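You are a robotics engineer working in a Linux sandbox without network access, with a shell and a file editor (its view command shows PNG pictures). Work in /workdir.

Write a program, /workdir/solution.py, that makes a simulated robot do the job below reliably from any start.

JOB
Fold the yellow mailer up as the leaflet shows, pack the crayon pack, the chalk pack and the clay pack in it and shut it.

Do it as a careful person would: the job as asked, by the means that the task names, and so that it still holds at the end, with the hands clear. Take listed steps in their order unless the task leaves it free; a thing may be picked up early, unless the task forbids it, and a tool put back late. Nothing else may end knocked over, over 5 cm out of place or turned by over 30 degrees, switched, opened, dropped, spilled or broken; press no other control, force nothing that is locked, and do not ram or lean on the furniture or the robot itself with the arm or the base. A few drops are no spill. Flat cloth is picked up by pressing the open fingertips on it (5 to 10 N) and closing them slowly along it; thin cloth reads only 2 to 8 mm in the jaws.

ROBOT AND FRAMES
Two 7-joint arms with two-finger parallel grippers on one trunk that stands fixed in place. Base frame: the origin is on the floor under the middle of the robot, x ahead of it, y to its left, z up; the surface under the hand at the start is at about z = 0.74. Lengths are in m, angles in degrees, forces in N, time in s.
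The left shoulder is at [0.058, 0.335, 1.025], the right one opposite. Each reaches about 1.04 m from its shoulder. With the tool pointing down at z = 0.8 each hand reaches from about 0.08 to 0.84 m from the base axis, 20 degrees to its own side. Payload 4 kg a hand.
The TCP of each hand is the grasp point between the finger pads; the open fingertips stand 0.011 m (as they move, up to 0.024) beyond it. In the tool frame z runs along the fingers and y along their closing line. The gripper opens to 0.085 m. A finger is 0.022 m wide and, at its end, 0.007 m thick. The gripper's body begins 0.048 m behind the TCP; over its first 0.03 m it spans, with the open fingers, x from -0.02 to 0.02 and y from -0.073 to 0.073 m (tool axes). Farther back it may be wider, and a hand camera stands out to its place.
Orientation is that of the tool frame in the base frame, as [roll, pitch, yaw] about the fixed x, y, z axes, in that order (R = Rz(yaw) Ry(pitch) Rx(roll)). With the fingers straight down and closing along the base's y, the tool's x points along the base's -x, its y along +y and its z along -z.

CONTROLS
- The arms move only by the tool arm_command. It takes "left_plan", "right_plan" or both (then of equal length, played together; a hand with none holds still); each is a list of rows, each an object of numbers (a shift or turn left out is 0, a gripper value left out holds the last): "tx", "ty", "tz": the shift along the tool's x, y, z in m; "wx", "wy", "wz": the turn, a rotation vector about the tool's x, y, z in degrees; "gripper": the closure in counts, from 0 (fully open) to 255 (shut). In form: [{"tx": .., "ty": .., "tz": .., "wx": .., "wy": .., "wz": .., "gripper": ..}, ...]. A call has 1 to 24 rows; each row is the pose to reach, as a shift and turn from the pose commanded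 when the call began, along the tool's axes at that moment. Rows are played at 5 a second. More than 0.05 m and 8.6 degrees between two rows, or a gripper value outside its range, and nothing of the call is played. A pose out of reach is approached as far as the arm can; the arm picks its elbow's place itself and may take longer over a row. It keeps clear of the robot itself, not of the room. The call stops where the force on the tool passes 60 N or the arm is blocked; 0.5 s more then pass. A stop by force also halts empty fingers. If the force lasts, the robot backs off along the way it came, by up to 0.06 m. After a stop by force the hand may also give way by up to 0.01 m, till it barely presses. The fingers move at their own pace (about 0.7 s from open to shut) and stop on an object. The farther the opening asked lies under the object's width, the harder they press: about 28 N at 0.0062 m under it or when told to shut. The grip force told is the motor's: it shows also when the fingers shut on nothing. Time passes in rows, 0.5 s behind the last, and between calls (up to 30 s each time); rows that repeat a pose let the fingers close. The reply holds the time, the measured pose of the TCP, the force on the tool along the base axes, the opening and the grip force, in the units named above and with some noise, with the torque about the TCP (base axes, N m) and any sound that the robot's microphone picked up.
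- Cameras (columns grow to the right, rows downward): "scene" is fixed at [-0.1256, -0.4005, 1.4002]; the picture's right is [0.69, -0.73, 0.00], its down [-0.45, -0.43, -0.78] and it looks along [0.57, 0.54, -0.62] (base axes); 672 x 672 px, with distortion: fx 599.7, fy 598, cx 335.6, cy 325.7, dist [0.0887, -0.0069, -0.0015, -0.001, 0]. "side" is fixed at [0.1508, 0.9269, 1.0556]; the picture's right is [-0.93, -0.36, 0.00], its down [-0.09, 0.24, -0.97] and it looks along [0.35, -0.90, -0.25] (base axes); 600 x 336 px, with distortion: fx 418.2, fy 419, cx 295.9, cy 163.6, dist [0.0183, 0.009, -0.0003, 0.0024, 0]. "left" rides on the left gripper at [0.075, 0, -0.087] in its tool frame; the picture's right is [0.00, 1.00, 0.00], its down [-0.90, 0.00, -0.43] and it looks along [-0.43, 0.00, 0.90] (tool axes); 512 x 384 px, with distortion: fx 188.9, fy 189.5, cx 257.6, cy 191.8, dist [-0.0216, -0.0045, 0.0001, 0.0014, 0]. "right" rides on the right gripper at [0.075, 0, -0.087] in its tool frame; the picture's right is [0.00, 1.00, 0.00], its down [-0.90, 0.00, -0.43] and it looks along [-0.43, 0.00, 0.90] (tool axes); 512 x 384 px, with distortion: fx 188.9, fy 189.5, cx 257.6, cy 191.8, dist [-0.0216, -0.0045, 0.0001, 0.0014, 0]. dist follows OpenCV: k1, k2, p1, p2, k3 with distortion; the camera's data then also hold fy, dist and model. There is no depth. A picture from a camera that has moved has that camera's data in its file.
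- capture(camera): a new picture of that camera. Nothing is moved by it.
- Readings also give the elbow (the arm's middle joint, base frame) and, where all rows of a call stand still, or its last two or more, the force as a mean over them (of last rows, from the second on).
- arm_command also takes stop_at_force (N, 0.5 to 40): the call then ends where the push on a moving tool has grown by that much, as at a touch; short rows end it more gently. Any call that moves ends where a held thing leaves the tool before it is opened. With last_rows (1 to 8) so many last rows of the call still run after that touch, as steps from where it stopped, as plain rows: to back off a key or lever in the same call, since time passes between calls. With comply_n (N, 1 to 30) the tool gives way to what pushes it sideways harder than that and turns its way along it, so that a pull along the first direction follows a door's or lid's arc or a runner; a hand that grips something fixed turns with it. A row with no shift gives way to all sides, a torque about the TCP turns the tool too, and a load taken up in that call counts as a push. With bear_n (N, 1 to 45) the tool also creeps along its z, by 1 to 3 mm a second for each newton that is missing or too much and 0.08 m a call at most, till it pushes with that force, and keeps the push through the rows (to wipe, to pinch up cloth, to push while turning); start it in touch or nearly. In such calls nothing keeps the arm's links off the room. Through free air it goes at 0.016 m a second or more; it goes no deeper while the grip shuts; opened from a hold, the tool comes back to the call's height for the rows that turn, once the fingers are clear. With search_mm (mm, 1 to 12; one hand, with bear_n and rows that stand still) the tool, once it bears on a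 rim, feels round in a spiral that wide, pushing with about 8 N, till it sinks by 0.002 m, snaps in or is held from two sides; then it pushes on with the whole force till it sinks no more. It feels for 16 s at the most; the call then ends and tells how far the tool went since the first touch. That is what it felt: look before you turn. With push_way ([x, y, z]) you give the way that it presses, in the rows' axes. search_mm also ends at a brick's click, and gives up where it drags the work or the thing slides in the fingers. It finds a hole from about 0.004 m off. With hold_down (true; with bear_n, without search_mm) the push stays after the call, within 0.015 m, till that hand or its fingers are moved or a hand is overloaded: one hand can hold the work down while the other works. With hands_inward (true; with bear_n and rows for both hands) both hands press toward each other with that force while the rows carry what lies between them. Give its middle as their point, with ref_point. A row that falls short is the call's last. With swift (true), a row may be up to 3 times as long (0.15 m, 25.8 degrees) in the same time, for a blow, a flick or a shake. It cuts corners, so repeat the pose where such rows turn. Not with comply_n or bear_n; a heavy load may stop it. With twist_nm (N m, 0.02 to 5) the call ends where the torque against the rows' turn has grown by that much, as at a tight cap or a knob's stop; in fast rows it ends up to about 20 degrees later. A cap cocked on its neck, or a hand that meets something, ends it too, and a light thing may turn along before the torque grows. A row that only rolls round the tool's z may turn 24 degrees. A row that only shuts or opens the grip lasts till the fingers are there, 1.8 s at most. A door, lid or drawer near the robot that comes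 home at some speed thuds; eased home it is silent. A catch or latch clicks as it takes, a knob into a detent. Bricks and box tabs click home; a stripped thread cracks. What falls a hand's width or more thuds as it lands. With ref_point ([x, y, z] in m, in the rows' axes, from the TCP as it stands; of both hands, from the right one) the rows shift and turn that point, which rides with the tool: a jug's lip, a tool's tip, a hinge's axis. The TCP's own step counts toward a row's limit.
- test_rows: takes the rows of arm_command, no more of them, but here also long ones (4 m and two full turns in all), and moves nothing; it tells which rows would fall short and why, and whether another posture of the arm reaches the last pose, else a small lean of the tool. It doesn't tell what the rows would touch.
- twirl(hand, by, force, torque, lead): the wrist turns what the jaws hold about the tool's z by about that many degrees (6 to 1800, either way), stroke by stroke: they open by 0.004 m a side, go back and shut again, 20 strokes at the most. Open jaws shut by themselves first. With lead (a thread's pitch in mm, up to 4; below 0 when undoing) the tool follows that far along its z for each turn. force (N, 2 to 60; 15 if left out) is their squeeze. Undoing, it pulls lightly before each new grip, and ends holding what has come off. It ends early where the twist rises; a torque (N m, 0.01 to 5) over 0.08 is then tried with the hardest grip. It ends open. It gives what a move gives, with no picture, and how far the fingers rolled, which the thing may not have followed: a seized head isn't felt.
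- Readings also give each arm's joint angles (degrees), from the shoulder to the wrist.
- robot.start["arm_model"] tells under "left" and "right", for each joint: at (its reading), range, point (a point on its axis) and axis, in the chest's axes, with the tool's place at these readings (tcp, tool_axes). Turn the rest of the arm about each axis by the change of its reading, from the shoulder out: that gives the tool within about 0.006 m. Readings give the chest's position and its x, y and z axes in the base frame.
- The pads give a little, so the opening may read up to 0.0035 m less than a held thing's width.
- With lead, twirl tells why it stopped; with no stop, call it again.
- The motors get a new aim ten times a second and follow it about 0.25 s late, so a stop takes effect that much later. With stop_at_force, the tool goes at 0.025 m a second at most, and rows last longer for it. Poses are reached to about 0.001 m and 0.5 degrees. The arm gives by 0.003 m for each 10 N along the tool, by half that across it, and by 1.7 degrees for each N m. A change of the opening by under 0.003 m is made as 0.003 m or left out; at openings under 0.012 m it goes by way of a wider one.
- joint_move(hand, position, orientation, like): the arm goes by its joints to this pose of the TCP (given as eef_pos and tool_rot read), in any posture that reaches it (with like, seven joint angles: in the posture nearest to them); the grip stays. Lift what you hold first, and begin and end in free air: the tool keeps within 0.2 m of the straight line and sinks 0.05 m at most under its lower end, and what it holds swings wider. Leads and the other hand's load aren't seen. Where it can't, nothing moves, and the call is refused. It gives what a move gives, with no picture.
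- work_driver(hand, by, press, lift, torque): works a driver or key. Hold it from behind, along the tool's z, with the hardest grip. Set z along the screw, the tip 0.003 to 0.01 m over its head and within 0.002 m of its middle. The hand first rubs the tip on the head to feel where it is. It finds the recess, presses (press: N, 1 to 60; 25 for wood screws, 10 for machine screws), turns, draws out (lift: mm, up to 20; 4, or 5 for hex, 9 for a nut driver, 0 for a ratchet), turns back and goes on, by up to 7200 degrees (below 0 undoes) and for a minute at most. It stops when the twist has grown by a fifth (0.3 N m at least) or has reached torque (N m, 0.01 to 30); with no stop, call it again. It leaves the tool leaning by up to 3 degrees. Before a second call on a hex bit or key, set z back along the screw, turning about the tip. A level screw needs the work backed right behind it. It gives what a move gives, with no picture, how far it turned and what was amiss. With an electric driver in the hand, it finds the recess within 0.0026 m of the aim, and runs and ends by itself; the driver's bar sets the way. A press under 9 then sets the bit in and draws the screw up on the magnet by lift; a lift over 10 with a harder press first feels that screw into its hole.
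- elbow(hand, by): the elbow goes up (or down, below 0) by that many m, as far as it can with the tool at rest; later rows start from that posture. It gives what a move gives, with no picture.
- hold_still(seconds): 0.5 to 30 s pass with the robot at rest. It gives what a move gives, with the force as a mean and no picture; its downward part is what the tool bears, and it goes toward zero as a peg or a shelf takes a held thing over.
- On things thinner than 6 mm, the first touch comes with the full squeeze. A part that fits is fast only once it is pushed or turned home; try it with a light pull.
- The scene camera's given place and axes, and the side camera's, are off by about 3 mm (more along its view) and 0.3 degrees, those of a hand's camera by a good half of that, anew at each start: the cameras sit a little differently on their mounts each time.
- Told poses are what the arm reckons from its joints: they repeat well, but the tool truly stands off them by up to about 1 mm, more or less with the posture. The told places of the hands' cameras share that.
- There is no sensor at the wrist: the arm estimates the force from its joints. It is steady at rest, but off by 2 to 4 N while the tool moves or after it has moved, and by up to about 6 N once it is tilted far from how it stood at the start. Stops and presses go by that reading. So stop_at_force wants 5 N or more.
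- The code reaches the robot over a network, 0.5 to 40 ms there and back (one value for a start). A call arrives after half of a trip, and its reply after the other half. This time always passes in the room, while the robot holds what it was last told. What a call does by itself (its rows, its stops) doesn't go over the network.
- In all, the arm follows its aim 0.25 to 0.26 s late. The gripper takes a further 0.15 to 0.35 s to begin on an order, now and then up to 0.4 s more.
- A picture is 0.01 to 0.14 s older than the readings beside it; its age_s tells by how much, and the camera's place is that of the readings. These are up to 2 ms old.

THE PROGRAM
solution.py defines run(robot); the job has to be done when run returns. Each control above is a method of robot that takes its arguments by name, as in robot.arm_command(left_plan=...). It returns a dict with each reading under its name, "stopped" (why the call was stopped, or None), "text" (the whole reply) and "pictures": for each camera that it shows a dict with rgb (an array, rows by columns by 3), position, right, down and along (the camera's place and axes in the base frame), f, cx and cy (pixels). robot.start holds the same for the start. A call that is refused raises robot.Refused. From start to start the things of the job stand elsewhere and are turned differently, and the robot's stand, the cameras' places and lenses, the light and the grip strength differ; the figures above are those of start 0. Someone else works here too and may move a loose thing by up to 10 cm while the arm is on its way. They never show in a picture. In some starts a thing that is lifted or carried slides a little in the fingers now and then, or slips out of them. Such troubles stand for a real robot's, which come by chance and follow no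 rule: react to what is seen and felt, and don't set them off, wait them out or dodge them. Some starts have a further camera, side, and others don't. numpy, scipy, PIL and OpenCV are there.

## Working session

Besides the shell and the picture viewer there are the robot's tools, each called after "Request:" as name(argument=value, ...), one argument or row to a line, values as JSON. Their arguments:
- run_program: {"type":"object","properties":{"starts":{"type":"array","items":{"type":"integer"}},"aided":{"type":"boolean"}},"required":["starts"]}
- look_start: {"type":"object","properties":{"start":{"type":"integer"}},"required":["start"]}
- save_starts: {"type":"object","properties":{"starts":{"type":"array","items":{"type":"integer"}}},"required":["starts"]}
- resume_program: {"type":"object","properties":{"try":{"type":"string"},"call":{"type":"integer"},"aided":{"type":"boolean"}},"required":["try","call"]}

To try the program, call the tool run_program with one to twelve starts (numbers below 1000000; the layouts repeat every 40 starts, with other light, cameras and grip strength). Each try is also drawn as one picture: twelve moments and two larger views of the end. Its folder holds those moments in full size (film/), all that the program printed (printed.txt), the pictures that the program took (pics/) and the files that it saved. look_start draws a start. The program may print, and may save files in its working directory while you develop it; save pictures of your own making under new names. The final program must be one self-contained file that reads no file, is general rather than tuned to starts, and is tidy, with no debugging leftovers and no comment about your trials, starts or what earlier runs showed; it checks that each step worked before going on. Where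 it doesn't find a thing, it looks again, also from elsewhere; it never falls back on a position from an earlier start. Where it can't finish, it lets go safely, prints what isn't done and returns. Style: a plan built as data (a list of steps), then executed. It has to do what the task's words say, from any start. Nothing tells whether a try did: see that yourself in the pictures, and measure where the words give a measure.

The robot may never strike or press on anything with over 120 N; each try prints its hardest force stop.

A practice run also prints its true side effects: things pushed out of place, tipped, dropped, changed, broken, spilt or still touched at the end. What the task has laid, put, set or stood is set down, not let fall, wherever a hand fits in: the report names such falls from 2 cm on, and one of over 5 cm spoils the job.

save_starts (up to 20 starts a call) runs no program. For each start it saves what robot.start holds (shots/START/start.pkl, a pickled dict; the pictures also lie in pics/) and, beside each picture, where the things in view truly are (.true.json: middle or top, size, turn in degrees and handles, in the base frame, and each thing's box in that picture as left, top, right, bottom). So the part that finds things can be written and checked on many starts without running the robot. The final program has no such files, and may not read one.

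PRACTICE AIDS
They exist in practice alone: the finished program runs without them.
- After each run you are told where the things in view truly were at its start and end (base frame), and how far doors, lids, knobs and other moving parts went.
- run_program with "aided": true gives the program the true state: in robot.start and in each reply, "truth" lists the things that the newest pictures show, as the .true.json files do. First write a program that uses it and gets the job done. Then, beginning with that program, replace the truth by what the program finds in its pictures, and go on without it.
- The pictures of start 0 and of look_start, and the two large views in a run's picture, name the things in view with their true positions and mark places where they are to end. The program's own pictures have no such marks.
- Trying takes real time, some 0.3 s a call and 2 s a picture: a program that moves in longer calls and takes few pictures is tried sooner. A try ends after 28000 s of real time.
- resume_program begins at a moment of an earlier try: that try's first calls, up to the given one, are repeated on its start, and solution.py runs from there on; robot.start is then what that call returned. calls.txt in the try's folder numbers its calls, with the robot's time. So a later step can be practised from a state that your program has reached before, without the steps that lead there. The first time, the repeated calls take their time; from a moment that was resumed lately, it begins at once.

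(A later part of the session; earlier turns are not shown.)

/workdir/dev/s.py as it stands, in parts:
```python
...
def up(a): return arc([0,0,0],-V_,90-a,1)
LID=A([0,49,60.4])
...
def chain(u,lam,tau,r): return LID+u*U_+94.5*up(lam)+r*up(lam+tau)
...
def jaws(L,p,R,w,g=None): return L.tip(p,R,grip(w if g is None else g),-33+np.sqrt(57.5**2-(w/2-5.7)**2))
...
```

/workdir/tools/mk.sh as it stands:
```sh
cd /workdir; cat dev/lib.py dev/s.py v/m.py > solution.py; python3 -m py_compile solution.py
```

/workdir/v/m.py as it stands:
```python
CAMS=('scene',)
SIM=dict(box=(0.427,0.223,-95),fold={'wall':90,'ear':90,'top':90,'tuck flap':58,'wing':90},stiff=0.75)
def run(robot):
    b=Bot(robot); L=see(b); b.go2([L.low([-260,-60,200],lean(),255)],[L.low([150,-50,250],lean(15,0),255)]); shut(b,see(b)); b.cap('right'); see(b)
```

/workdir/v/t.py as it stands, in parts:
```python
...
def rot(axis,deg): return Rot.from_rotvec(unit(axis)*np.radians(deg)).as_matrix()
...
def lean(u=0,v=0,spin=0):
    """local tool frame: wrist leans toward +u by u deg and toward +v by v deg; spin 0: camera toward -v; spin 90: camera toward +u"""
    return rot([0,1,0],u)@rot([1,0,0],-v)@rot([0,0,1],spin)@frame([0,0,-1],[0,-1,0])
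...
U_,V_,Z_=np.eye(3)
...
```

```bash
cd /workdir; cat dev/s.py
```

```text
def front_wall(b,L):
    Rh=lean(-22,28); U=40; R=lean(20,-8)
    b.go2([L.low([12,2,60],Rh,255)],[L.low([U,-135,70],R,255)])
    hold(b,L,'left',12,2,Rh,40,z0=10,pre=(0,-4))
    def at(th,r,dz=0): return nose(L,arc([U,-49,1.4],-V_,th,r)+dz*Z_,R,V_-0.5*Z_)
    b.go('right',at(17,72,-13))
    b.go('right',*[at(t,r,dz) for t,r,dz in ((17,62,-13),(17,52,-13),(24,52,-14),(31,52,-15),(40,53,-16),(50,53,-16),(60,54,-15),(70,54,-13),(80,55,-11))],step=0.01); brief(b,L,'right','80'); b.angles()
    b.go('right',*[at(t,47) for t in (90,100,110,120,130,140,148,155,160,160)]); brief(b,L,'right',160); b.angles()
    b.go('right',*[at(t,47) for t in range(150,55,-10)],at(60,70,30)); b.angles('released')
    b.go('left',*b.back['left'],L.low([12,2,90],Rh))
    b.go2([L.low([-40,120,120],lean())],[L.low([130,-90,130],lean(20,0)),L.low([160,0,130],lean(35,0))])
def back_wall(b,L):
    Rh=lean(35,0); Rv=lean(); U=55; d=A([0,-1,0])
    b.go('right',L.low([138,2,40],Rh)); hold(b,L,'right',138,2,Rh,35); b.cap('left'); b.angles(); L=where(b)
    def at(th,r,dz=0,dv=0,R=Rv): t=np.radians(th); return corner(L,[U,49+r*np.cos(t)+dv,r*np.sin(t)+dz],R,d)
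    b.go('left',at(4.5,216,100),at(4.5,216,10)); b.go('left',at(4.5,214,-15),at(4.5,202,-15),*[at(t,201,-15) for t in (8,12,16,20)],step=0.008); brief(b,L,'left','20'); b.angles()
    b.go('left',*[at(t,201,-15) for t in np.arange(24,57,4)]); brief(b,L,'left','56'); b.angles(); snap(b)
    b.go('left',*[at(t,201,-15) for t in np.arange(50,25,-6)],at(22,215,-15),at(22,228,-15)); b.angles('released')
    b.go('left',at(21,215,-68,8.5),at(21,201,-68,8.5),step=0.015);
    b.go('left',*[at(t,201,-68+(t-21)*0.08,8.5) for t in np.linspace(21,85,15)[1:]]); brief(b,L,'left',85); b.angles(); snap(b)
    b.go('left',*[at(t,138) for t in range(85,128,7)]); b.angles()
    Rb=lean(0,18); b.go('left',at(126,110),at(126,80,R=Rb),at(126,52,R=Rb),step=0.015); brief(b,L,'left','in'); b.angles(); snap(b)
    for t in (138,147,153):
        b.go('left',*[at(t,52,R=Rb)]*2,step=0.005); brief(b,L,'left',t); b.angles()
    snap(b)
    b.go('left',*[at(t,52,R=Rb) for t in range(145,119,-8)],at(110,70,R=Rb),*[at(t,105,R=Rb) for t in range(100,59,-8)],step=0.02); b.angles('released'); snap(b)
    b.go2([L.low([0,150,250],Rv),L.low([-160,-40,250],Rv)],b.back['right']+[L.low([170,0,120],Rv)])

TIP=A([(x,y,z) for x in (-11,11) for y,z in ((-7,0),(7,0),(-12,-6),(12,-6))],float)
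def reach(R,d): return (TIP@R.T@d).max()
def ear(b,L,h,s,f,wall):
    """s: +1 right, f: +1 back"""
    w=arc([0,0,0],f*V_,wall,1); n=arc([0,0,0],f*V_,wall+90,1); H=A([s*90,f*49,1.4])
    leans=[(0,50,12),(35,48,2),(70,38,-12),(110,30,-16),(170,26,-18)] if f>0 else [(0,28,-15),(90,28,-5),(170,26,0)]
    def at(th,r=36,dz=0,more=0):
        t=np.radians(th); e=s*np.cos(t)*U_+np.sin(t)*n; d=-s*np.sin(t)*U_+np.cos(t)*n
        a,lu,lv=A(leans).T; R=lean(s*np.interp(th,a,lu),np.interp(th,a,lv),np.interp(th,[35,110],[12,0])*(s<0<f))
        p=H+15*w+r*e-d*(reach(R,d)+1.4-more); p[2]=np.interp(th,[0,90,180],[16,19,16])+dz
        return L.tip(p,R,255)
    if f>0: b.go(h,at(-10,80,90,-12),at(-10,70,15,-14),at(-10,38,0,-14),step=0.04)
    else: b.go(h,at(-10,35,90,-48),at(-10,35,0,-44),at(-10,35,0,-12),step=0.04)
    snap(b,'',views=((-90+s*70,20),))
    for a,c in ((-20,60),(60,130),(130,180)):
        b.go(h,*[at(t,more=np.interp(t,[0,120,180],[0,2,4])) for t in np.arange(a+10,c+1,10)]); brief(b,L,h,c); b.angles(); snap(b,c,views=((-90+s*40,45),))
    b.go(h,*[at(t) for t in range(165,69,-15)],at(70,40,10,-4),at(70,70,90,-4)); b.angles('released')
def ears(b,L,first=0):
    T=lambda k: b.T['yellow mailer '+k]['now']
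    for s,h,o in ((1,'right','left'),(-1,'left','right'))[first:]:
        Rh=lean(-s*6,-10); u=-s*28; L=where(b)
        b.go2(*[[L.low([u,-20,130],Rh,255)],[L.low([s*170,-70,130],lean(s*25,0),255)]][::s])
        hold(b,L,o,u,0,Rh,42,z0=60)
        ear(b,where(b),h,s,-1,T('front wall')); ear(b,where(b),h,s,1,T('back wall'))
        b.go(o,*b.back[o],L.low([u,-20,130],Rh))
def park(b,L): b.go2([L.low([-160,-40,250],lean(),255)],[L.low([160,-40,250],lean(),255)])
def drag(b,L,x,y,yaw,spots,force=14,R=lean()):
    yaw0=np.degrees(np.arctan2(L.B[1,0],L.B[0,0])); o=A([x,y,0.74]); o=L.o+1.15*(o-L.o); yaw=yaw0+1.2*(yaw-yaw0)
    def both(M,z): return [[M.low([*p,z],R,255)] for p in spots]
    b.go2(*both(L,120)); b.go2(*both(L,10)); b.go2(*both(L,2.8-force*.31),step=0.006); brief(b,L,'left','drag'); brief(b,L,'right','drag')
    n=int(max(np.linalg.norm(o-L.o)/0.012,abs(yaw-yaw0)/4))+2; P=[[],[]]
    for k in range(1,n+1):
        M=Loc(L.o+(o-L.o)*k/n,rot(Z_,yaw0+(yaw-yaw0)*k/n))
        for q,w in zip(P,both(M,2.8-force*.31)): q+=w
    b.go2(*P); brief(b,M,'left','dragged'); brief(b,M,'right','dragged'); b.angles()
    b.go2(*both(M,10),step=0.008); b.go2(*both(M,120))
def see(b):
    for c in CAMS: b.cap(c)
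    b.angles('see'); return where(b)
def lifts(b):
    for s,h,o in ((1,'right','left'),(-1,'left','right')):
        L=see(b); edge_lift(b,L,h,o,[s*156,0,0],s*U_,60.7,(s*132,0),lean(-s*30,0),16,48)
    L=see(b); edge_lift(b,L,'left','right',[-12,202.5,0],V_,54,(10,180),lean(38,0),24,46)
    front_lift(b)
def front_lift(b):
    L=see(b); b.go2([L.low([-100,100,120],lean())],[L.low([120,-40,120],lean())])
    for N in (26,28,30):
        if edge_lift(b,see(b),'right','left',[24,-49,0],-V_,58.5,(20,2),lean(-24,28),N,42): break
def grip(w): return float(np.clip(255*(1-w/85.2),0,255))
def floor_hold(b,L,s,force=42):
    """the hand that is not on side s holds the floor"""
    o='left' if s>0 else 'right'; Rh=lean(-s*6,-11); u=-s*28
    b.go2(*[[L.low([u,-35,130],Rh,255)],[L.low([s*190,-50,150],lean(s*20,0),255)]][::s])
    hold(b,L,o,u,-8,Rh,force,z0=60)
    return lambda: b.go(o,*b.back[o],L.low([u,-35,130],Rh))
def walls_up(b,L,s,h):
    R=lean(s*20,0)
    b.go(h,L.tip([s*100,-120,110],R),L.tip([s*68,-115,38],R)); b.go(h,L.tip([s*68,-57,38],R),step=0.015); b.angles('front in')
    b.go(h,L.tip([s*68,-78,38],R),step=0.004); b.go(h,L.tip([s*68,-90,100],R),L.tip([s*190,-50,170],R)); b.angles('front')
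    b.go(h,L.tip([s*215,60,170],R),L.tip([s*205,160,130],R),L.tip([s*122,160,98],R))
    b.go(h,L.tip([s*122,100,98],R),L.tip([s*122,55,108],R),step=0.02); b.angles('back in'); snap(b,'',views=((-20,20),))
    b.go(h,L.tip([s*122,100,104],R),step=0.008); b.go(h,L.tip([s*215,100,140],R),L.tip([s*215,0,150],R)); b.angles('back')
def state(b,tag,r=None,side='right'):
    T=lambda k: b.T.get('yellow mailer '+k,{}).get('now')
    print('   ',tag,[T(k) for k in (side+' outer wall',side+' wall top',side+' inner wall','front wall','back wall')],[round(b.last[h+'_opening']*1000,1) for h in ('left','right')],[b.last[h+'_gripper_force'] for h in ('left','right')],*(told(r) if r else ()))
def pinch(b,L,s,o,wall,aim=86):
    """hand o takes both ears on side -s by their tips and draws them down"""
    R=lean(0,-10); u=-s*90; z0=21
    def at(z,g=None): return L.tip([u,0.5,z],R,g)
    b.go(o,at(100,grip(22)),at(65)); b.go(o,at(z0),step=0.02); r=b.go(o,*[at(z0,254)]*7); b.cap('scene'); state(b,'pinched',r)
    want=tipat(b,L,o)[2]-(aim-wall)/1.15; z=z0-4
    for k in range(8):
        left=tipat(b,L,o)[2]-want
        if left<0.8 or b.force(o)[2]>48: break
        z-=min(5,max(1.5,left)); r=b.go(o,at(z),step=0.002); brief(b,L,o,round(z,1)); b.cap('scene'); state(b,'',r)
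    def free():
        q=tipat(b,L,o)[2]; b.go(o,at(q-1),step=0.004); b.go(o,*[at(q-1,grip(20))]*5); b.go(o,at(70),at(110))
    return free
def roll(b,L,s,h,v=-12):
    side='right' if s>0 else 'left'
    def pose(u,z,lam=32): return L.tip([s*u,v,z],lean(s*lam,-6),255)
    def at(th,al,r,lam=32):
        R=lean(s*lam,-6); d=arc([0,0,0],s*U_,al+90,1)
        return L.tip(arc(arc([s*93.4,v,1.4],s*U_,th,66),s*U_,al,r)-d*(reach(R,d)+1.4),R,255)
    def on(o,t,i,lam,deep=3,d=8):
        e=s*U_; p=arc(arc(arc([s*93.4,v,1.4],e,o,59.1),e,o+t,6.7),e,o+t+i,d); p=arc(p,e,o+t+i-90,1.4-deep)
        return L.tip(arc(p,e,180-lam,7),lean(s*lam,-6),255)
    def go(*way,tag='',step=0.012): r=b.go(h,*way,step=step); brief(b,L,h,tag); state(b,tag,r,side)
    b.go(h,pose(240,60),pose(236,6))
    go(*[pose(*p) for p in ((222,6),(218,9),(214,14),(209,19),(200,21),(185,22))],at(2,81,17),tag='in')
    go(at(10,90,16),at(20,100,16),at(32,112,15),at(45,125,15),at(60,140,16),at(75,155,17),at(86,166,18,26),tag=90)
    go(*[pose(*p) for p in ((77,68,20),(75,62,18),(74,56,18))],tag='down',step=0.004)
    go(on(88,80,34,20),on(75,88,24,24),on(60,100,12,28,4),tag=60,step=0.005)
    go(on(48,112,2,32,6),tag=48,step=0.005)
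    go(on(38,124,-8,35,8),tag=38,step=0.005)
    go(on(42,80,10,35,0),on(42,60,20,35,-8),L.tip([s*170,v,110],lean(s*35,-6)),tag='off',step=0.008)
def clamp(b,L,s,h,v=-12):
    side='right' if s>0 else 'left'
    def pose(th,r,lam,w,back=0,gap=1.4,g=None):
        R=lean(s*lam,-6); t=np.radians(lam); p=arc([s*93.4,v,1.4],s*U_,th,r)+arc([0,0,0],s*U_,th-90,gap)
        return L.tip(p+w/2*A([-s*np.cos(t),0,np.sin(t)])-back*R[:,2],R,grip(w if g is None else g),-33+np.sqrt(57.5**2-(w/2-5.7)**2))
    def go(*way,tag='',step=0.012): r=b.go(h,*way,step=step); brief(b,L,h,tag); state(b,tag,r,side); return r
    clicks=b.clicks; b.go(h,pose(30,58,55,52,60)); go(pose(30,56,55,52),tag=30)
    go(pose(50,52,48,50),pose(70,48,40,46),pose(88,42,30,40),tag=88)
    go(pose(90,34,20,38),pose(90,24,10,36),pose(90,13,2,35),tag=35,step=0.008)
    for w in (26,20,15,11): go(*[pose(90,13,0,w)]*3,tag=w)
    go(*[pose(90,13,0,9.5,g=6)]*4,tag='grip')
    z=1; r=go(pose(90,z,0,9.5,g=6),tag='slid',step=0.003)
    if b.clicks==clicks: z=-11; go(*[pose(90,1,0,9.5,g=3)]*3,pose(90,z,0,9.5,g=3),tag='slid',step=0.003)
    go(pose(90,11,0,9.5,g=6),*[pose(90,11,0,9.5,g=20)]*4,tag='open',step=0.005)
    go(pose(90,80,0,9.5,g=20),*[pose(90,76,0,9.5,g=0)]*4,tag='over',step=0.02)
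    def tip(z): return L.tip([s*89.5,v,z],lean(0,-6),255)
    go(tip(64),*[tip(49)]*2,tag='press',step=0.005)
    go(tip(70),step=0.006,tag='off'); b.go(h,tip(120))
def told(r): return [l for l in r['text'].split('\n') if not l.startswith(('left','right','chest','time','stop'))]
def now(b,k): return b.T['yellow mailer '+k]['now']
def up(a): return arc([0,0,0],-V_,90-a,1)
LID=A([0,49,60.4])
def wing(b,L,h,s):
    lam0=now(b,'back wall')+now(b,'lid')-90
    def at(th,r=38,dz=0,more=0,flex=1):
        lam=lam0+flex*np.interp(th,[0,15,90,165,180],[0,9,0,-10,-13]); n=up(lam+90)
        t=np.radians(th); e=s*np.cos(t)*U_+np.sin(t)*n; d=-s*np.sin(t)*U_+np.cos(t)*n
        R=lean(s*np.interp(th,[0,90,170],[26,30,22]),np.interp(th,[0,90,170],[0,-12,-25]))
        return L.tip(LID+s*82*U_+48*up(lam)+r*e-d*(reach(R,d)+1.4-more)+dz*Z_,R,255)
    b.go(h,at(0,130,40,-5),at(0,110,20,-22),at(0,38,0,-16)); snap(b,'',views=((-90+s*70,20),),at=(0,0,50))
    for a,c in ((-10,60),(60,130),(130,180)):
        b.go(h,*[at(t,more=np.interp(t,[0,120,180],[2,3,4])) for t in np.arange(a+10,c+1,10)]); brief(b,L,h,c); b.angles(); snap(b,c,views=((-90+s*40,45),),at=(0,0,50))
    b.go(h,*[at(t,flex=(t-75)/105) for t in range(168,71,-12)],at(72,70,20,-6,0)); b.angles('released')
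def wings(b):
    for s,h in ((1,'right'),(-1,'left')):
        L=see(b); free=floor_hold(b,L,s); wing(b,L,h,s); free()
def pack(b,L,name,u,push):
    h='right'; t=b.T[name]; yaw=(t['yaw']+180)%180-270; P=Loc(A([*t['centre'][:2],0.745]),rot(Z_,yaw)); R=lean(0,-22)
    def at(M,u,v,z,w=None): return M.low([u,v+3,z],R,None if w is None else grip(w))
    b.go(h,at(P,0,0,150,60),at(P,0,0,30)); b.go(h,at(P,0,0,2),at(P,0,0,4),step=0.012);  b.go(h,*[at(P,0,0,4,38)]*4); print(name,b.last[h+'_opening'],b.last[h+'_gripper_force'])
    b.go(h,at(P,0,0,25),step=0.012);  b.go(h,at(P,0,0,110),at(L,170,-70,105),at(L,u/2,-70,95),at(L,u/2,0,80)); snap(b,'',views=((-30,30),))
    z=7.3 if push else 15.5
    b.go(h,at(L,u/2,0,50),at(L,u,0,25),step=0.02); b.go(h,at(L,u,0,z),step=0.006); brief(b,L,h,'down'); snap(b,'',views=((-60,50),))
    b.go(h,*[at(L,u,0,z,50)]*3); b.go(h,at(L,u,0,30),step=0.012)
    if push:
        s=np.sign(u); b.go(h,at(L,u-s*40,0,30,0),*[at(L,u-s*40,0,30)]*2); b.go(h,at(L,u-s*40,0,6),at(L,s*(push-37),0,6),at(L,0,0,8),step=0.012)
    b.go(h,at(L,0,0,70),at(L,0,-70,100)); b.cap(h); b.go(h,at(L,170,-70,110)); t=b.T[name]; print(name,(L.B.T@(A(t['centre'])-L.o)*1000).round(1),t['yaw'],t['tilt']); b.angles()
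def packs(b):
    L=see(b); b.go('left',L.low([-230,-60,150],lean()))
    for n,u,p in (('crayon pack',-20,53),('chalk pack',20,53),('clay pack',0,0)): pack(b,L,n,u,p)
def chain(u,lam,tau,r): return LID+u*U_+94.5*up(lam)+r*up(lam+tau)
def tuck(b,L,h):
    lam0=now(b,'back wall')+now(b,'lid')-90; t0=now(b,'tuck flap'); V=dict(views=((0,0),),at=(0,0,50),hide=('right lid wing','right outer wall','right inner wall','right front ear','right back ear'))
    def at(tau,F,off=0,lam=None):
        if lam is None: lam=np.interp(tau,[t0,t0+12],[lam0+6*(F>0),13])
        R=lean(0,-np.interp(tau,[20,60,110],[5,14,32])); d=-up(lam)
        return L.tip(chain(0,lam,tau,54)-off*R[:,2]+0.5*F*d,R,255)
    b.go(h,at(t0,0,50),at(t0,0,8)); b.go(h,at(t0,0,0),at(t0,8,lam=lam0+1),at(t0,14),step=0.004); brief(b,L,h,'touch'); b.angles()
    def F(t): return min(22,6.5/np.sin(np.radians(t)))
    for a,c in ((t0,45),(45,75),(75,110)):
        b.go(h,*[at(t,F(t)) for t in np.linspace(a,c,7)[1:]]); brief(b,L,h,c); b.angles(); snap(b,c,**V)
    b.go(h,*[at(t,0,lam=(t-45)/5) for t in range(100,44,-11)],at(45,0,30,0)); b.angles('released')
def jaws(L,p,R,w,g=None): return L.tip(p,R,grip(w if g is None else g),-33+np.sqrt(57.5**2-(w/2-5.7)**2))
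def shut(b,L,h='right'):
    V=dict(views=((0,0),),at=(0,0,50),hide=('right lid wing','right outer wall','right inner wall','right front ear','right back ear'))
    lam0=now(b,'back wall')+now(b,'lid')-90; t0=now(b,'tuck flap'); S=30; TAU=122
    W=2*S*np.cos(np.radians(TAU/2))+2.8*np.sin(np.radians(TAU/2))
    def on_tuck(lam,tau,lv,w,deep=0):
        R=lean(0,lv,-90); return jaws(L,chain(0,lam,tau,S)-1.4*up(lam+tau+90)+w/2*up(-90-lv)+deep*R[:,2],R,w)
    def on_lid(lam,lv,w,deep=0):
        R=lean(0,lv,-90); return jaws(L,LID+(94.5-S)*up(lam)-1.4*up(lam+90)-w/2*up(-90-lv)+deep*R[:,2],R,w)
    def go(*way,tag='',step=0.02): r=b.go(h,*way,step=step); brief(b,L,h,tag); b.angles(str(round(b.last[h+'_opening']*1000,1))+' '+str(b.clicks)); snap(b,tag,**V)
    b.go(h,on_tuck(lam0,t0,20,66,-70)); go(on_tuck(lam0,t0,20,66,-6),tag='near')
    go(*[on_tuck(lam0+(10-lam0)*k,t0+(TAU-t0)*k,20,66+(W-66)*k**2,2.5*k) for k in np.linspace(0,1,11)],on_tuck(10,TAU,20,W,2.5),tag='V')
    for a,c in ((10,45),(45,56),(56,66)): go(*[on_lid(l,90-TAU/2-l,W,2.5) for l in np.arange(c,a,-3.5)[::-1]],tag=c)
    go(*[on_lid(66,-36,w,2.5) for w in (38,44,50,56,56,56)],tag='open')
    go(*[on_lid(l,-36,56,2.5) for l in (70,74,78,82,86,88,88)],tag=88)
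    go(*[on_lid(l,-36,56) for l in (84,80,76,72,68,64)],on_lid(64,-36,56,-60),tag='off')
    def top(z): return L.tip([0,-32,z],lean(0,-8,-90),255)
    b.go(h,top(140),top(110))
    for z in (75,64,56,48,40): go(*[top(z)]*2,tag=z,step=0.005)
    go(top(62),top(75),top(120),tag='end',step=0.01)
```

```bash
cd /workdir; python3 - <<'E'
s=open('dev/s.py').read()
s=s.replace("""    def on_tuck(lam,tau,lv,w,deep=0):
        R=lean(0,lv,-90); return jaws(L,chain(0,lam,tau,S)-1.4*up(lam+tau+90)+w/2*up(-90-lv)+deep*R[:,2],R,w)
    def on_lid(lam,lv,w,deep=0):
        R=lean(0,lv,-90); return jaws(L,LID+(94.5-S)*up(lam)-1.4*up(lam+90)-w/2*up(-90-lv)+deep*R[:,2],R,w)
""","""    def held(p,lv,w,deep):
        side=np.interp(lv,[-10,20],[0,16]); R0=lean(0,lv,-90); R=rot([1,0,0],-lv)@lean(side,0,-90)
        return jaws(L,p+(deep-11*np.sin(np.radians(side)))*R0[:,2]+8*np.sin(np.radians(side))/0.276*U_,R,w)
    def on_tuck(lam,tau,lv,w,deep=0): return held(chain(0,lam,tau,S)-1.4*up(lam+tau+90)+w/2*up(-90-lv),lv,w,deep)
    def on_lid(lam,lv,w,deep=0): return held(LID+(94.5-S)*up(lam)-1.4*up(lam+90)-w/2*up(-90-lv),lv,w,deep)
""")
open('dev/s.py','w').write(s)
E
cat tools/go.sh tools/p.sh; tools/go.sh 34 40
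```

```text
#!/bin/bash
# usage: tools/go.sh START [lines]  : surrogate run of dev/lib.py+dev/s.py+v/m.py
cd /workdir; cat dev/lib.py dev/s.py v/m.py > v/t.py
python3 tools/sim.py $1 v/t.py 2>&1 | sed -e "s/'//g" -e 's/left /l./g;s/right /r./g;s/ wall//g;s/ flap//g;s/lid wing/wing/g;s/, 0.74[0-9]*\]/]/' | grep -v "${SKIP:- tip }" | cut -c1-200 | head -${2:-40}
#!/bin/bash
# tools/p.sh [pattern-to-drop] [tail]: compact view of the last run's print
cd /workdir; d=$(ls -td runs/*/ | head -1); sed -e "s/'//g" -e 's/left /l./g;s/right /r./g;s/ wall//g;s/ flap//g;s/lid wing/wing/g;s/, 0.74[0-9]*\]/]/' $d/printed.txt | grep -v "${1:-^   th\| tip }" | cut -c1-190 | tail -${2:-60}
   ## CLICK left
   ## CLICK right
[0.2] see [0.427, 0.223] -95.0 0.0 {front: 90.0, back: 90.0, tuck: 58.0, r.front ear: 90.0, r.back ear: 90.0, r.wing: 90.0, r.outer: 90.0, r.wall top: 90.0, r.inner: 90.0, l.front ear: 90.0, l.back ea
[2.3] see [0.427, 0.223] -95.0 0.0 {}
   ## call 4 [r.UNREACHABLE j4] {}
[6.3] 66.0 0 [0.427, 0.223] -95.0 0.0 {}
[9.0] 32.1 0 [0.4282, 0.2232] -95.1 0.0 {lid: 9.8, tuck: 118.4}
[11.3] 32.2 0 [0.4315, 0.2287] -95.0 0.0 {lid: 45.7}
[12.4] 32.1 0 [0.4318, 0.2291] -94.9 0.0 {lid: 56.5}
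[13.3] 32.3 0 [0.4323, 0.2293] -94.9 0.0 {lid: 66.1}
[14.8] 56.3 0 [0.4369, 0.2292] -94.9 0.0 {front: 86.0, tuck: 102.1}
[16.5] 56.2 0 [0.4363, 0.2292] -94.9 0.0 {lid: 87.0, tuck: 91.7}
[18.6] 56.0 0 [0.4362, 0.2293] -94.9 0.0 {}
[21.8] -0.9 0 [0.4365, 0.2292] -94.9 0.0 {}
[22.9] -0.9 0 [0.4365, 0.2292] -94.9 0.0 {}
[23.8] -0.9 0 [0.4365, 0.2292] -94.9 0.0 {lid: 91.1, tuck: 88.1}
[24.7] -0.9 0 [0.4365, 0.2292] -94.9 0.0 {}
[25.6] -0.9 0 [0.4365, 0.2292] -94.9 0.0 {}
[27.9] -0.9 0 [0.4367, 0.2292] -94.9 0.0 {}
[27.9] see [0.4367, 0.2292] -94.9 0.0 {}
sim 21 calls 28 s; real 6 hardest 58
```

```bash
cd /workdir; sed -i 's/b.go(h,on_tuck(lam0,t0,20,66,-70)); go/b.go(h,on_tuck(lam0,t0,6,66,-50)); go/' dev/s.py; tools/go.sh 34 8; tools/mk.sh; cat v/m.py; tail -3 runs/054_start34/calls.txt | cut -c1-200
```

```text
   ## CLICK left
   ## CLICK right
[0.2] see [0.427, 0.223] -95.0 0.0 {front: 90.0, back: 90.0, tuck: 58.0, r.front ear: 90.0, r.back ear: 90.0, r.wing: 90.0, r.outer: 90.0, r.wall top: 90.0, r.inner: 90.0, l.front ear: 90.0, l.back ea
[2.3] see [0.427, 0.223] -95.0 0.0 {}
[5.9] 66.0 0 [0.427, 0.223] -95.0 0.0 {}
[8.6] 32.1 0 [0.428, 0.2233] -95.0 0.0 {lid: 9.7, tuck: 118.6}
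[10.9] 32.0 0 [0.4312, 0.2289] -95.0 0.0 {lid: 45.8}
[12.0] 32.1 0 [0.4317, 0.2292] -94.9 0.0 {lid: 56.6}
CAMS=('scene',)
SIM=dict(box=(0.427,0.223,-95),fold={'wall':90,'ear':90,'top':90,'tuck flap':58,'wing':90},stiff=0.75)
def run(robot):
    b=Bot(robot); L=see(b); b.go2([L.low([-260,-60,200],lean(),255)],[L.low([150,-50,250],lean(15,0),255)]); shut(b,see(b)); b.cap('right'); see(b)
371 520.1 s arm_command
372 520.2 s capture
373 520.2 s capture
```

Request:
resume_program(
  try="054_start34",
  call=373,
  aided=true,
)

```text
start 34: the program crashed; ended at 523 s after 3 calls; force stops 0; side effects: none; picture: runs/055_start34/film.png
truly, at the start (base frame, m): yellow mailer middle [0.352, 0.158, 0.741], turned -92.0 degrees; crayon pack middle [0.34, -0.212, 0.753], turned -85.0 degrees; yellow mailer inside top [0.356, 0.158, 0.743], turned -92.0 degrees; chalk pack middle [0.42, -0.211, 0.753], turned -94.0 degrees; clay pack middle [0.5, -0.21, 0.753], turned -86.0 degrees; yellow mailer lid middle [0.507, 0.152, 0.741], turned to -0.0 degrees (shut 90.0, open 0.0); yellow mailer tuck flap middle [0.58, 0.149, 0.741], turned to -0.0 degrees (shut 90.0, open 0.0); yellow mailer left lid wing middle [0.511, 0.255, 0.741], turned to 0.0 degrees (shut 90.0, open 0.0); yellow mailer back wall middle [0.43, 0.155, 0.741], turned to -0.0 degrees (shut 90.0, open 0.0); yellow mailer right lid wing middle [0.503, 0.049, 0.741], turned to 0.0 degrees (shut 90.0, open 0.0); yellow mailer left back ear middle [0.433, 0.266, 0.741], turned to 0.0 degrees (shut 90.0, open 0.0); art goods tray middle [0.42, -0.211, 0.747], turned -89.0 degrees; mailer leaflet middle [0.758, 0.158, 0.873], turned -86.0 degrees; yellow mailer right back ear middle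 [0.425, 0.044, 0.741], turned to 0.0 degrees (shut 90.0, open 0.0); green plug middle [0.527, -0.377, 0.746], turned -90.0 degrees; yellow mailer left outer wall middle [0.356, 0.281, 0.741], turned to -0.0 degrees (shut 90.0, open 0.0)
truly, at the end (base frame, m): yellow mailer middle [0.426, 0.222, 0.741], turned -94.0 degrees; crayon pack middle [0.43, 0.275, 0.751], turned -8.0 degrees; yellow mailer inside top [0.43, 0.222, 0.743], turned -94.0 degrees; chalk pack middle [0.427, 0.17, 0.751], turned 4.0 degrees; clay pack middle [0.428, 0.222, 0.751], turned -4.0 degrees; yellow mailer right lid wing middle [0.445, 0.138, 0.847], turned to 90.0 degrees (shut 90.0, open 0.0); yellow mailer tuck flap middle [0.45, 0.22, 0.909], turned to 57.6 degrees (shut 90.0, open 0.0); yellow mailer right wall top middle [0.419, 0.132, 0.8], turned to 94.5 degrees (shut 90.0, open 0.0); yellow mailer left lid wing middle [0.458, 0.302, 0.847], turned to 90.4 degrees (shut 90.0, open 0.0); yellow mailer left wall top middle [0.433, 0.312, 0.8], turned to 94.2 degrees (shut 90.0, open 0.0); yellow mailer lid middle [0.473, 0.218, 0.848], turned to 0.4 degrees (shut 90.0, open 0.0); yellow mailer right outer wall middle [0.419, 0.129, 0.771], turned to 89.6 degrees (shut 90.0, open 0.0); yellow mailer right inner wall middle [0.419, 0.136, 0.771], turned to 84.8 degrees (shut 90.0, open 0.0); yellow mailer left outer wall middle [0.433, 0.315, 0.771], turned to 89.5 degrees (shut 90.0, open 0.0); yellow mailer left inner wall middle [0.433, 0.308, 0.771], turned to 85.1 degrees (shut 90.0, open 0.0); yellow mailer front wall middle [0.377, 0.226, 0.771], turned to 89.5 degrees (shut 90.0, open 0.0)
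truly, parts that move: yellow mailer lid turns from 90 (shut) to 0 (open) degrees: -0 at the start, -1.3 to 11 on the way, 0.4 at the end; yellow mailer tuck flap turns from 90 (shut) to 0 (open) degrees: -0 at the start, -0 to 115.5 on the way, 57.6 at the end; yellow mailer left lid wing turns from 90 (shut) to 0 (open) degrees: 0 at the start, 0 to 90.4 on the way, 90.4 at the end; yellow mailer back wall turns from 90 (shut) to 0 (open) degrees: -0 at the start, -0 to 90.9 on the way, 90.8 at the end; yellow mailer right lid wing turns from 90 (shut) to 0 (open) degrees: 0 at the start, 0 to 90 on the way, 90 at the end; yellow mailer left back ear turns from 90 (shut) to 0 (open) degrees: 0 at the start, 0 to 0 on the way, 0 at the end; yellow mailer right back ear turns from 90 (shut) to 0 (open) degrees: 0 at the start, 0 to 0 on the way, 0 at the end; yellow mailer left outer wall turns from 90 (shut) to 0 (open) degrees: -0 at the start, -0 to 89.5 on the way, 89.5 at the end
[520.8] see [0.426, 0.222, 0.741] -94.0 0 {'right lid wing': 90.0, 'tuck flap': 57.6, 'left lid wing': 90.4, 'right wall top': 94.5, 'left wall top': 94.2, 'right outer wall': 89.6, 'right inner wall': 84.8, 'left outer wall': 89.5, 'left inner wall': 85.1, 'front wall': 89.5}
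[522.6] see [0.426, 0.222, 0.741] -94.0 0 {}
Traceback (most recent call last):
  File "solution.py", line 363, in run
    b=Bot(robot); L=see(b); b.go2([L.low([-260,-60,200],lean(),255)],[L.low([150,-50,250],lean(15,0),255)]); shut(b,see(b)); b.cap('right'); see(b)
                                                                                                             ~~~~^^^^^^^^^^
  File "solution.py", line 342, in shut
    lam0=now(b,'back wall')+now(b,'lid')-90; t0=now(b,'tuck flap'); S=30; TAU=122
         ~~~^^^^^^^^^^^^^^^
  File "solution.py", line 296, in now
    def now(b,k): return b.T['yellow mailer '+k]['now']
                         ~~~^^^^^^^^^^^^^^^^^^^^
KeyError: 'yellow mailer back wall'
```

```bash
cd /workdir; sed -i "s/def now(b,k): return b.T\['yellow mailer '+k\]\['now'\]/def now(b,k): return b.T.get('yellow mailer '+k,{'now':90})['now']/" dev/s.py; tools/mk.sh
```

```text
(no output)
```

Request:
resume_program(
  try="054_start34",
  call=373,
  aided=true,
)

```text
start 34: the program ran to its end; ended at 553 s after 22 calls; force stops 0; side effects: none; picture: runs/056_start34/film.png
truly, at the start (base frame, m): yellow mailer middle [0.352, 0.158, 0.741], turned -92.0 degrees; crayon pack middle [0.34, -0.212, 0.753], turned -85.0 degrees; yellow mailer inside top [0.356, 0.158, 0.743], turned -92.0 degrees; chalk pack middle [0.42, -0.211, 0.753], turned -94.0 degrees; clay pack middle [0.5, -0.21, 0.753], turned -86.0 degrees; yellow mailer lid middle [0.507, 0.152, 0.741], turned to -0.0 degrees (shut 90.0, open 0.0); yellow mailer tuck flap middle [0.58, 0.149, 0.741], turned to -0.0 degrees (shut 90.0, open 0.0); yellow mailer left lid wing middle [0.511, 0.255, 0.741], turned to 0.0 degrees (shut 90.0,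 open 0.0); yellow mailer back wall middle [0.43, 0.155, 0.741], turned to -0.0 degrees (shut 90.0, open 0.0); yellow mailer right lid wing middle [0.503, 0.049, 0.741], turned to 0.0 degrees (shut 90.0, open 0.0); yellow mailer left back ear middle [0.433, 0.266, 0.741], turned to 0.0 degrees (shut 90.0, open 0.0); art goods tray middle [0.42, -0.211, 0.747], turned -89.0 degrees; mailer leaflet middle [0.758, 0.158, 0.873], turned -86.0 degrees; yellow mailer right back ear middle [0.425, 0.044, 0.741], turned to 0.0 degrees (shut 90.0, open 0.0); green plug middle [0.527, -0.377, 0.746], turned -90.0 degrees; yellow mailer left outer wall middle [0.356, 0.281, 0.741], turned to -0.0 degrees (shut 90.0, open 0.0)
truly, at the end (base frame, m): yellow mailer middle [0.42, 0.225, 0.741], turned -95.0 degrees; crayon pack middle [0.425, 0.283, 0.751], turned -9.0 degrees; yellow mailer inside top [0.424, 0.225, 0.743], turned -95.0 degrees; chalk pack middle [0.421, 0.175, 0.751], turned 3.0 degrees; clay pack middle [0.422, 0.228, 0.751], turned -5.0 degrees; yellow mailer lid middle [0.42, 0.225, 0.798], turned to 91.5 degrees (shut 90.0, open 0.0); yellow mailer front wall middle [0.371, 0.229, 0.771], turned to 89.1 degrees (shut 90.0, open 0.0); yellow mailer tuck flap middle [0.374, 0.229, 0.77], turned to 88.1 degrees (shut 90.0, open 0.0); yellow mailer right wall top middle [0.412, 0.136, 0.8], turned to 94.5 degrees (shut 90.0, open 0.0); yellow mailer left wall top middle [0.427, 0.315, 0.8], turned to 94.2 degrees (shut 90.0, open 0.0); yellow mailer right lid wing middle [0.414, 0.144, 0.777], turned to 89.9 degrees (shut 90.0, open 0.0); yellow mailer back wall middle [0.468, 0.221, 0.771], turned to 91.3 degrees (shut 90.0, open 0.0); yellow mailer left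 lid wing middle [0.428, 0.307, 0.777], turned to 89.4 degrees (shut 90.0, open 0.0); yellow mailer right inner wall middle [0.413, 0.139, 0.771], turned to 84.8 degrees (shut 90.0, open 0.0); yellow mailer left inner wall middle [0.427, 0.312, 0.771], turned to 85.1 degrees (shut 90.0, open 0.0); yellow mailer right outer wall middle [0.412, 0.132, 0.771], turned to 89.6 degrees (shut 90.0, open 0.0)
truly, parts that move: yellow mailer lid turns from 90 (shut) to 0 (open) degrees: -0 at the start, -0 to 91.5 on the way, 91.5 at the end; yellow mailer tuck flap turns from 90 (shut) to 0 (open) degrees: -0 at the start, -0 to 125.7 on the way, 88.1 at the end; yellow mailer left lid wing turns from 90 (shut) to 0 (open) degrees: 0 at the start, 0 to 90.4 on the way, 89.4 at the end; yellow mailer back wall turns from 90 (shut) to 0 (open) degrees: -0 at the start, -0 to 91.3 on the way, 91.3 at the end; yellow mailer right lid wing turns from 90 (shut) to 0 (open) degrees: 0 at the start, 0 to 90 on the way, 89.9 at the end; yellow mailer left back ear turns from 90 (shut) to 0 (open) degrees: 0 at the start, 0 to 0 on the way, 0 at the end; yellow mailer right back ear turns from 90 (shut) to 0 (open) degrees: 0 at the start, 0 to 0 on the way, 0 at the end; yellow mailer left outer wall turns from 90 (shut) to 0 (open) degrees: -0 at the start, -0 to 89.5 on the way, 89.5 at the end
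[520.8] see [0.426, 0.222, 0.741] -94.0 0 {'right lid wing': 90.0, 'tuck flap': 57.6, 'left lid wing': 90.4, 'right wall top': 94.5, 'left wall top': 94.2, 'right outer wall': 89.6, 'right inner wall': 84.8, 'left outer wall': 89.5, 'left inner wall': 85.1, 'front wall': 89.5}
[521.8] see [0.426, 0.222, 0.741] -94.0 0 {}
[526.4] near r tip [  6.8  55.7 163.2] err [ 0.6  0.1 -0.2] F [-0.1 -0.2  0.8]
[526.4] 66.1 0 [0.426, 0.222, 0.741] -94.0 0 {'back wall': 90.8}
[529.3] V r tip [  7.5  23.  131.5] err [-0.4 -1.1  2.2] F [-1.1 -2.   6.6]
[529.3] 31.5 0 [0.426, 0.222, 0.741] -94.0 0 {'tuck flap': 118.4, 'lid': 9.7}
[531.9] 45 r tip [  1.1  -9.9 101. ] err [1.1 0.1 1.2] F [ 1.8 -0.4  4.1]
[531.9] 32.5 0 [0.424, 0.226, 0.741] -94.0 0 {'tuck flap': 125.7, 'lid': 40.7}
[533.3] 56 r tip [  0.5 -16.7  88.4] err [ 0.5 -0.3  0.5] F [-0.9 -1.5  3.9]
[533.3] 32.5 0 [0.425, 0.226, 0.741] -94.0 0 {'lid': 53.1}
[534.5] 66 r tip [  0.5 -21.1  76.1] err [ 0.4 -0.8  0. ] F [ 0.2 -0.6  3.7]
[534.5] 32.5 0 [0.426, 0.226, 0.741] -94.0 0 {'tuck flap': 123.6, 'lid': 64.4}
[536.2] open r tip [  0.4 -27.5  69. ] err [0.4 0.8 2.8] F [-0.2  0.3  7.3]
[536.2] 57.0 0 [0.42, 0.227, 0.741] -94.0 0 {'tuck flap': 109.9, 'lid': 59.8, 'front wall': 87.9}
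[538.1] 88 r tip [  0.4 -33.2  49.9] err [0.5 0.9 7.5] F [ 2.4 -0.  12.5]
[538.1] 60.5 0 [0.42, 0.227, 0.741] -94.0 0 {'tuck flap': 100.3, 'lid': 81.6}
STOP stopped in row 4 (right hand): the held thing left the tool; the comma
[541.0] off r tip [  0.  -64.3 118.1] err [ 0.1 -0.4 -0.7] F [0.6 0.1 1.7]
[541.0] 55.6 0 [0.419, 0.225, 0.741] -95.0 0 {'lid': 67.7}
[545.4] 75 r tip [  0.4 -32.4  74.5] err [ 0.3 -0.4 -0.5] F [ 2.1 -1.5  1.6]
[545.4] 0.0 0 [0.419, 0.225, 0.741] -95.0 0 {'tuck flap': 96.6, 'lid': 81.3}
[546.7] 64 r tip [  0.2 -32.9  64.7] err [ 0.2 -0.9  0.7] F [ 1.8 -2.9  4.1]
[546.7] 0.0 0 [0.419, 0.225, 0.741] -95.0 0 {'tuck flap': 91.3, 'lid': 88.1}
[547.9] 56 r tip [  0.2 -32.5  58.5] err [ 0.2 -0.5  2.5] F [ 1.5 -2.2  6.6]
[547.9] 0.0 0 [0.42, 0.225, 0.741] -95.0 0 {'tuck flap': 88.1, 'lid': 91.5}
[549.0] 48 r tip [  0.3 -32.7  58. ] err [ 0.3 -0.7 10. ] F [ 6.1 -3.3 17.5]
[549.0] 0.0 0 [0.42, 0.225, 0.741] -95.0 0 {}
[550.1] 40 r tip [ -0.  -32.5  57.7] err [ 0.1 -0.6 17.7] F [ 9.  -5.2 28.9]
[550.1] 0.0 0 [0.42, 0.225, 0.741] -95.0 0 {}
[552.7] end r tip [  0.4 -32.6 120.4] err [ 0.3 -0.5  0.4] F [ 0.4 -0.7  1.2]
[552.7] 0.0 0 [0.42, 0.225, 0.741] -95.0 0 {}
[552.7] see [0.42, 0.225, 0.741] -95.0 0 {}
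```

```bash
cd /workdir; ls runs/056_start34/ runs/056_start34/film runs/056_start34/pics | head -50
```

```text
runs/056_start34/:
calls.txt
film
film.png
pics
printed.txt
solution.py

runs/056_start34/film:
00_521s.png
01_521s.png
02_521s.png
03_521s.png
04_522s.png
05_522s.png
06_550s.png
07_550s.png
08_553s.png
09_553s.png
10_553s.png
11_553s.png

runs/056_start34/pics:
428_right.json
428_right.png
429_scene.json
429_scene.png
431_scene.json
431_scene.png
450_right.json
450_right.png
451_scene.json
451_scene.png
```

View /workdir/runs/056_start34/film.png

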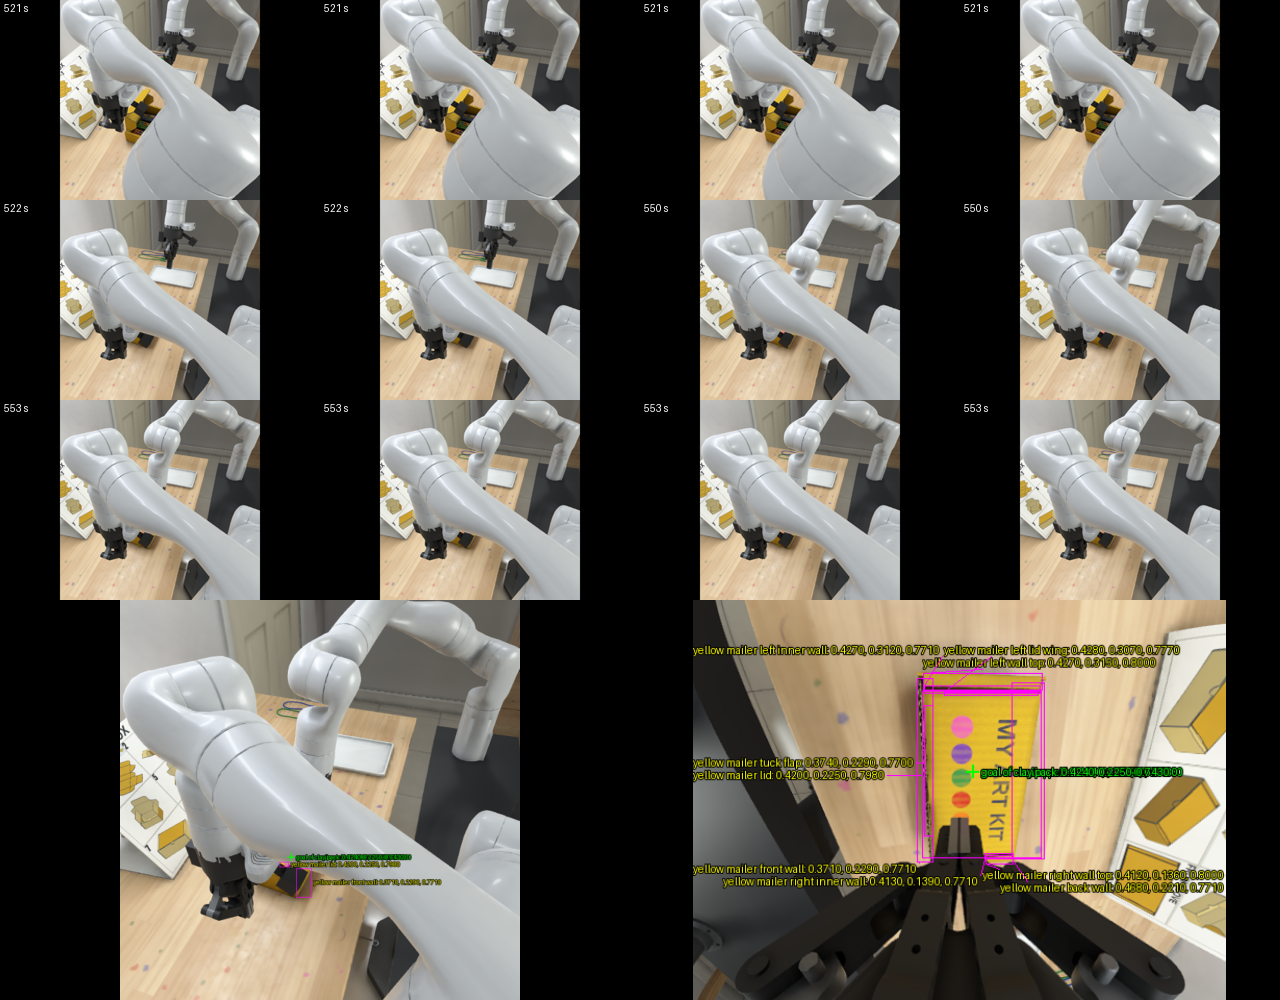

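```bash
cd /workdir; cat tools/common.py tools/mont.py dev/blank.py; ls shots/3 shots/3/pics; python3 tools/mont.py 5 320 $(for i in $(seq 0 19); do ls shots/$i/pics/*left.png; done)
```

```text
import pickle, json, numpy as np, cv2
from PIL import Image
def load(s):
    d=pickle.load(open(f'/workdir/shots/{s}/start.pkl','rb'))
    T={}
    for c in ['scene','left','right','side']:
        try:
            for t in json.load(open(f'/workdir/shots/{s}/pics/000_{c}.true.json'))['things']: T[t['name']]=t
        except Exception as e: pass
    return d,T
def project(cam,P):
    P=np.asarray(P,float)
    d=P-np.asarray(cam['position'])
    z=d@np.asarray(cam['along']); x=d@np.asarray(cam['right'])/z; y=d@np.asarray(cam['down'])/z
    k1,k2,p1,p2,k3=cam.get('dist',[0]*5)
    r2=x*x+y*y; k=1+k1*r2+k2*r2*r2+k3*r2**3
    xd=x*k+2*p1*x*y+p2*(r2+2*x*x); yd=y*k+p1*(r2+2*y*y)+2*p2*x*y
    return np.stack([cam['f']*xd+cam['cx'],cam.get('fy',cam['f'])*yd+cam['cy']],-1)
def rectify(cam,c,yaw,z,ur,vr,res):
    u=np.arange(ur[0],ur[1],res); v=np.arange(vr[1],vr[0],-res)
    U,V=np.meshgrid(u,v); a=np.radians(yaw)
    P=np.stack([c[0]+U*np.cos(a)-V*np.sin(a),c[1]+U*np.sin(a)+V*np.cos(a),U*0+z],-1)
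    q=project(cam,P).astype(np.float32)
    return cv2.remap(cam['rgb'],q[...,0],q[...,1],cv2.INTER_CUBIC)
import sys, glob
from PIL import Image, ImageDraw
# mont.py cols width files...
cols=int(sys.argv[1]); w=int(sys.argv[2]); f=sys.argv[3:]
ims=[Image.open(x).convert('RGB') for x in f]
ims=[i.resize((w,int(i.height*w/i.width)),Image.LANCZOS) for i in ims]
rows=[ims[i:i+cols] for i in range(0,len(ims),cols)]
W=Image.new('RGB',(cols*w,sum(max(i.height for i in r) for r in rows))); y=0;k=0
for r in rows:
    for j,i in enumerate(r):
        W.paste(i,(j*w,y)); ImageDraw.Draw(W).text((j*w+2,y+2),f[k].split('/')[-1],fill=(255,0,0)); k+=1
    y+=max(i.height for i in r)
W.save('/workdir/v/a.png')
def panels():
    """name: (parent, a point of the crease, the way the panel points when flat, outline), mm in the flat blank"""
    def both(half): return half+[(-u,v) for u,v in half[::-1]]
    P={'floor':(None,(0,0),(0,1),both([(93.4,-49),(93.4,49)])),
       'front wall':('floor',(0,-49),(0,-1),both([(90,-107.5),(90,-49)])),
       'back wall':('floor',(0,49),(0,1),both([(90,49),(90,108)])),
       'lid':('back wall',(0,108),(0,1),both([(82,108),(82,202.5)])),
       'tuck flap':('lid',(0,202.5),(0,1),both([(77.5,202.5),(77.5,236),(75,246),(68,253.5),(58,256.5)]))}
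    ear=[(90,52),(131,52),(135.5,56),(135.5,90),(110,105.5),(90,106)]
    for side,s in (('right',1),('left',-1)):
        for name,parent,u,outline in (
            ('front ear','front wall',90,[(a,-b) for a,b in ear]),('back ear','back wall',90,ear),
            ('lid wing','lid',82,[(82,111),(95,114),(107,122),(117,132),(133,151),(133,179),(82,197)]),
            ('outer wall','floor',93.4,[(93.4,-50.5),(152.5,-50.5),(152.5,50.5),(93.4,50.5)]),
            ('wall top',side+' outer wall',152.5,[(152.5,-46.5),(159.2,-46.5),(159.2,46.5),(152.5,46.5)]),
            ('inner wall',side+' wall top',159.2,[(159.2,-46.5),(216.7,-43.3),(216.7,43.3),(159.2,46.5)])):
            P[side+' '+name]=(parent,(s*u,0),(s,0),[(s*a,b) for a,b in outline])
    return P
shots/3:
pics
start.pkl

shots/3/pics:
000_left.json
000_left.png
000_left.true.json
000_right.json
000_right.png
000_right.true.json
000_scene.json
000_scene.png
000_scene.true.json
000_side.json
000_side.png
000_side.true.json
```

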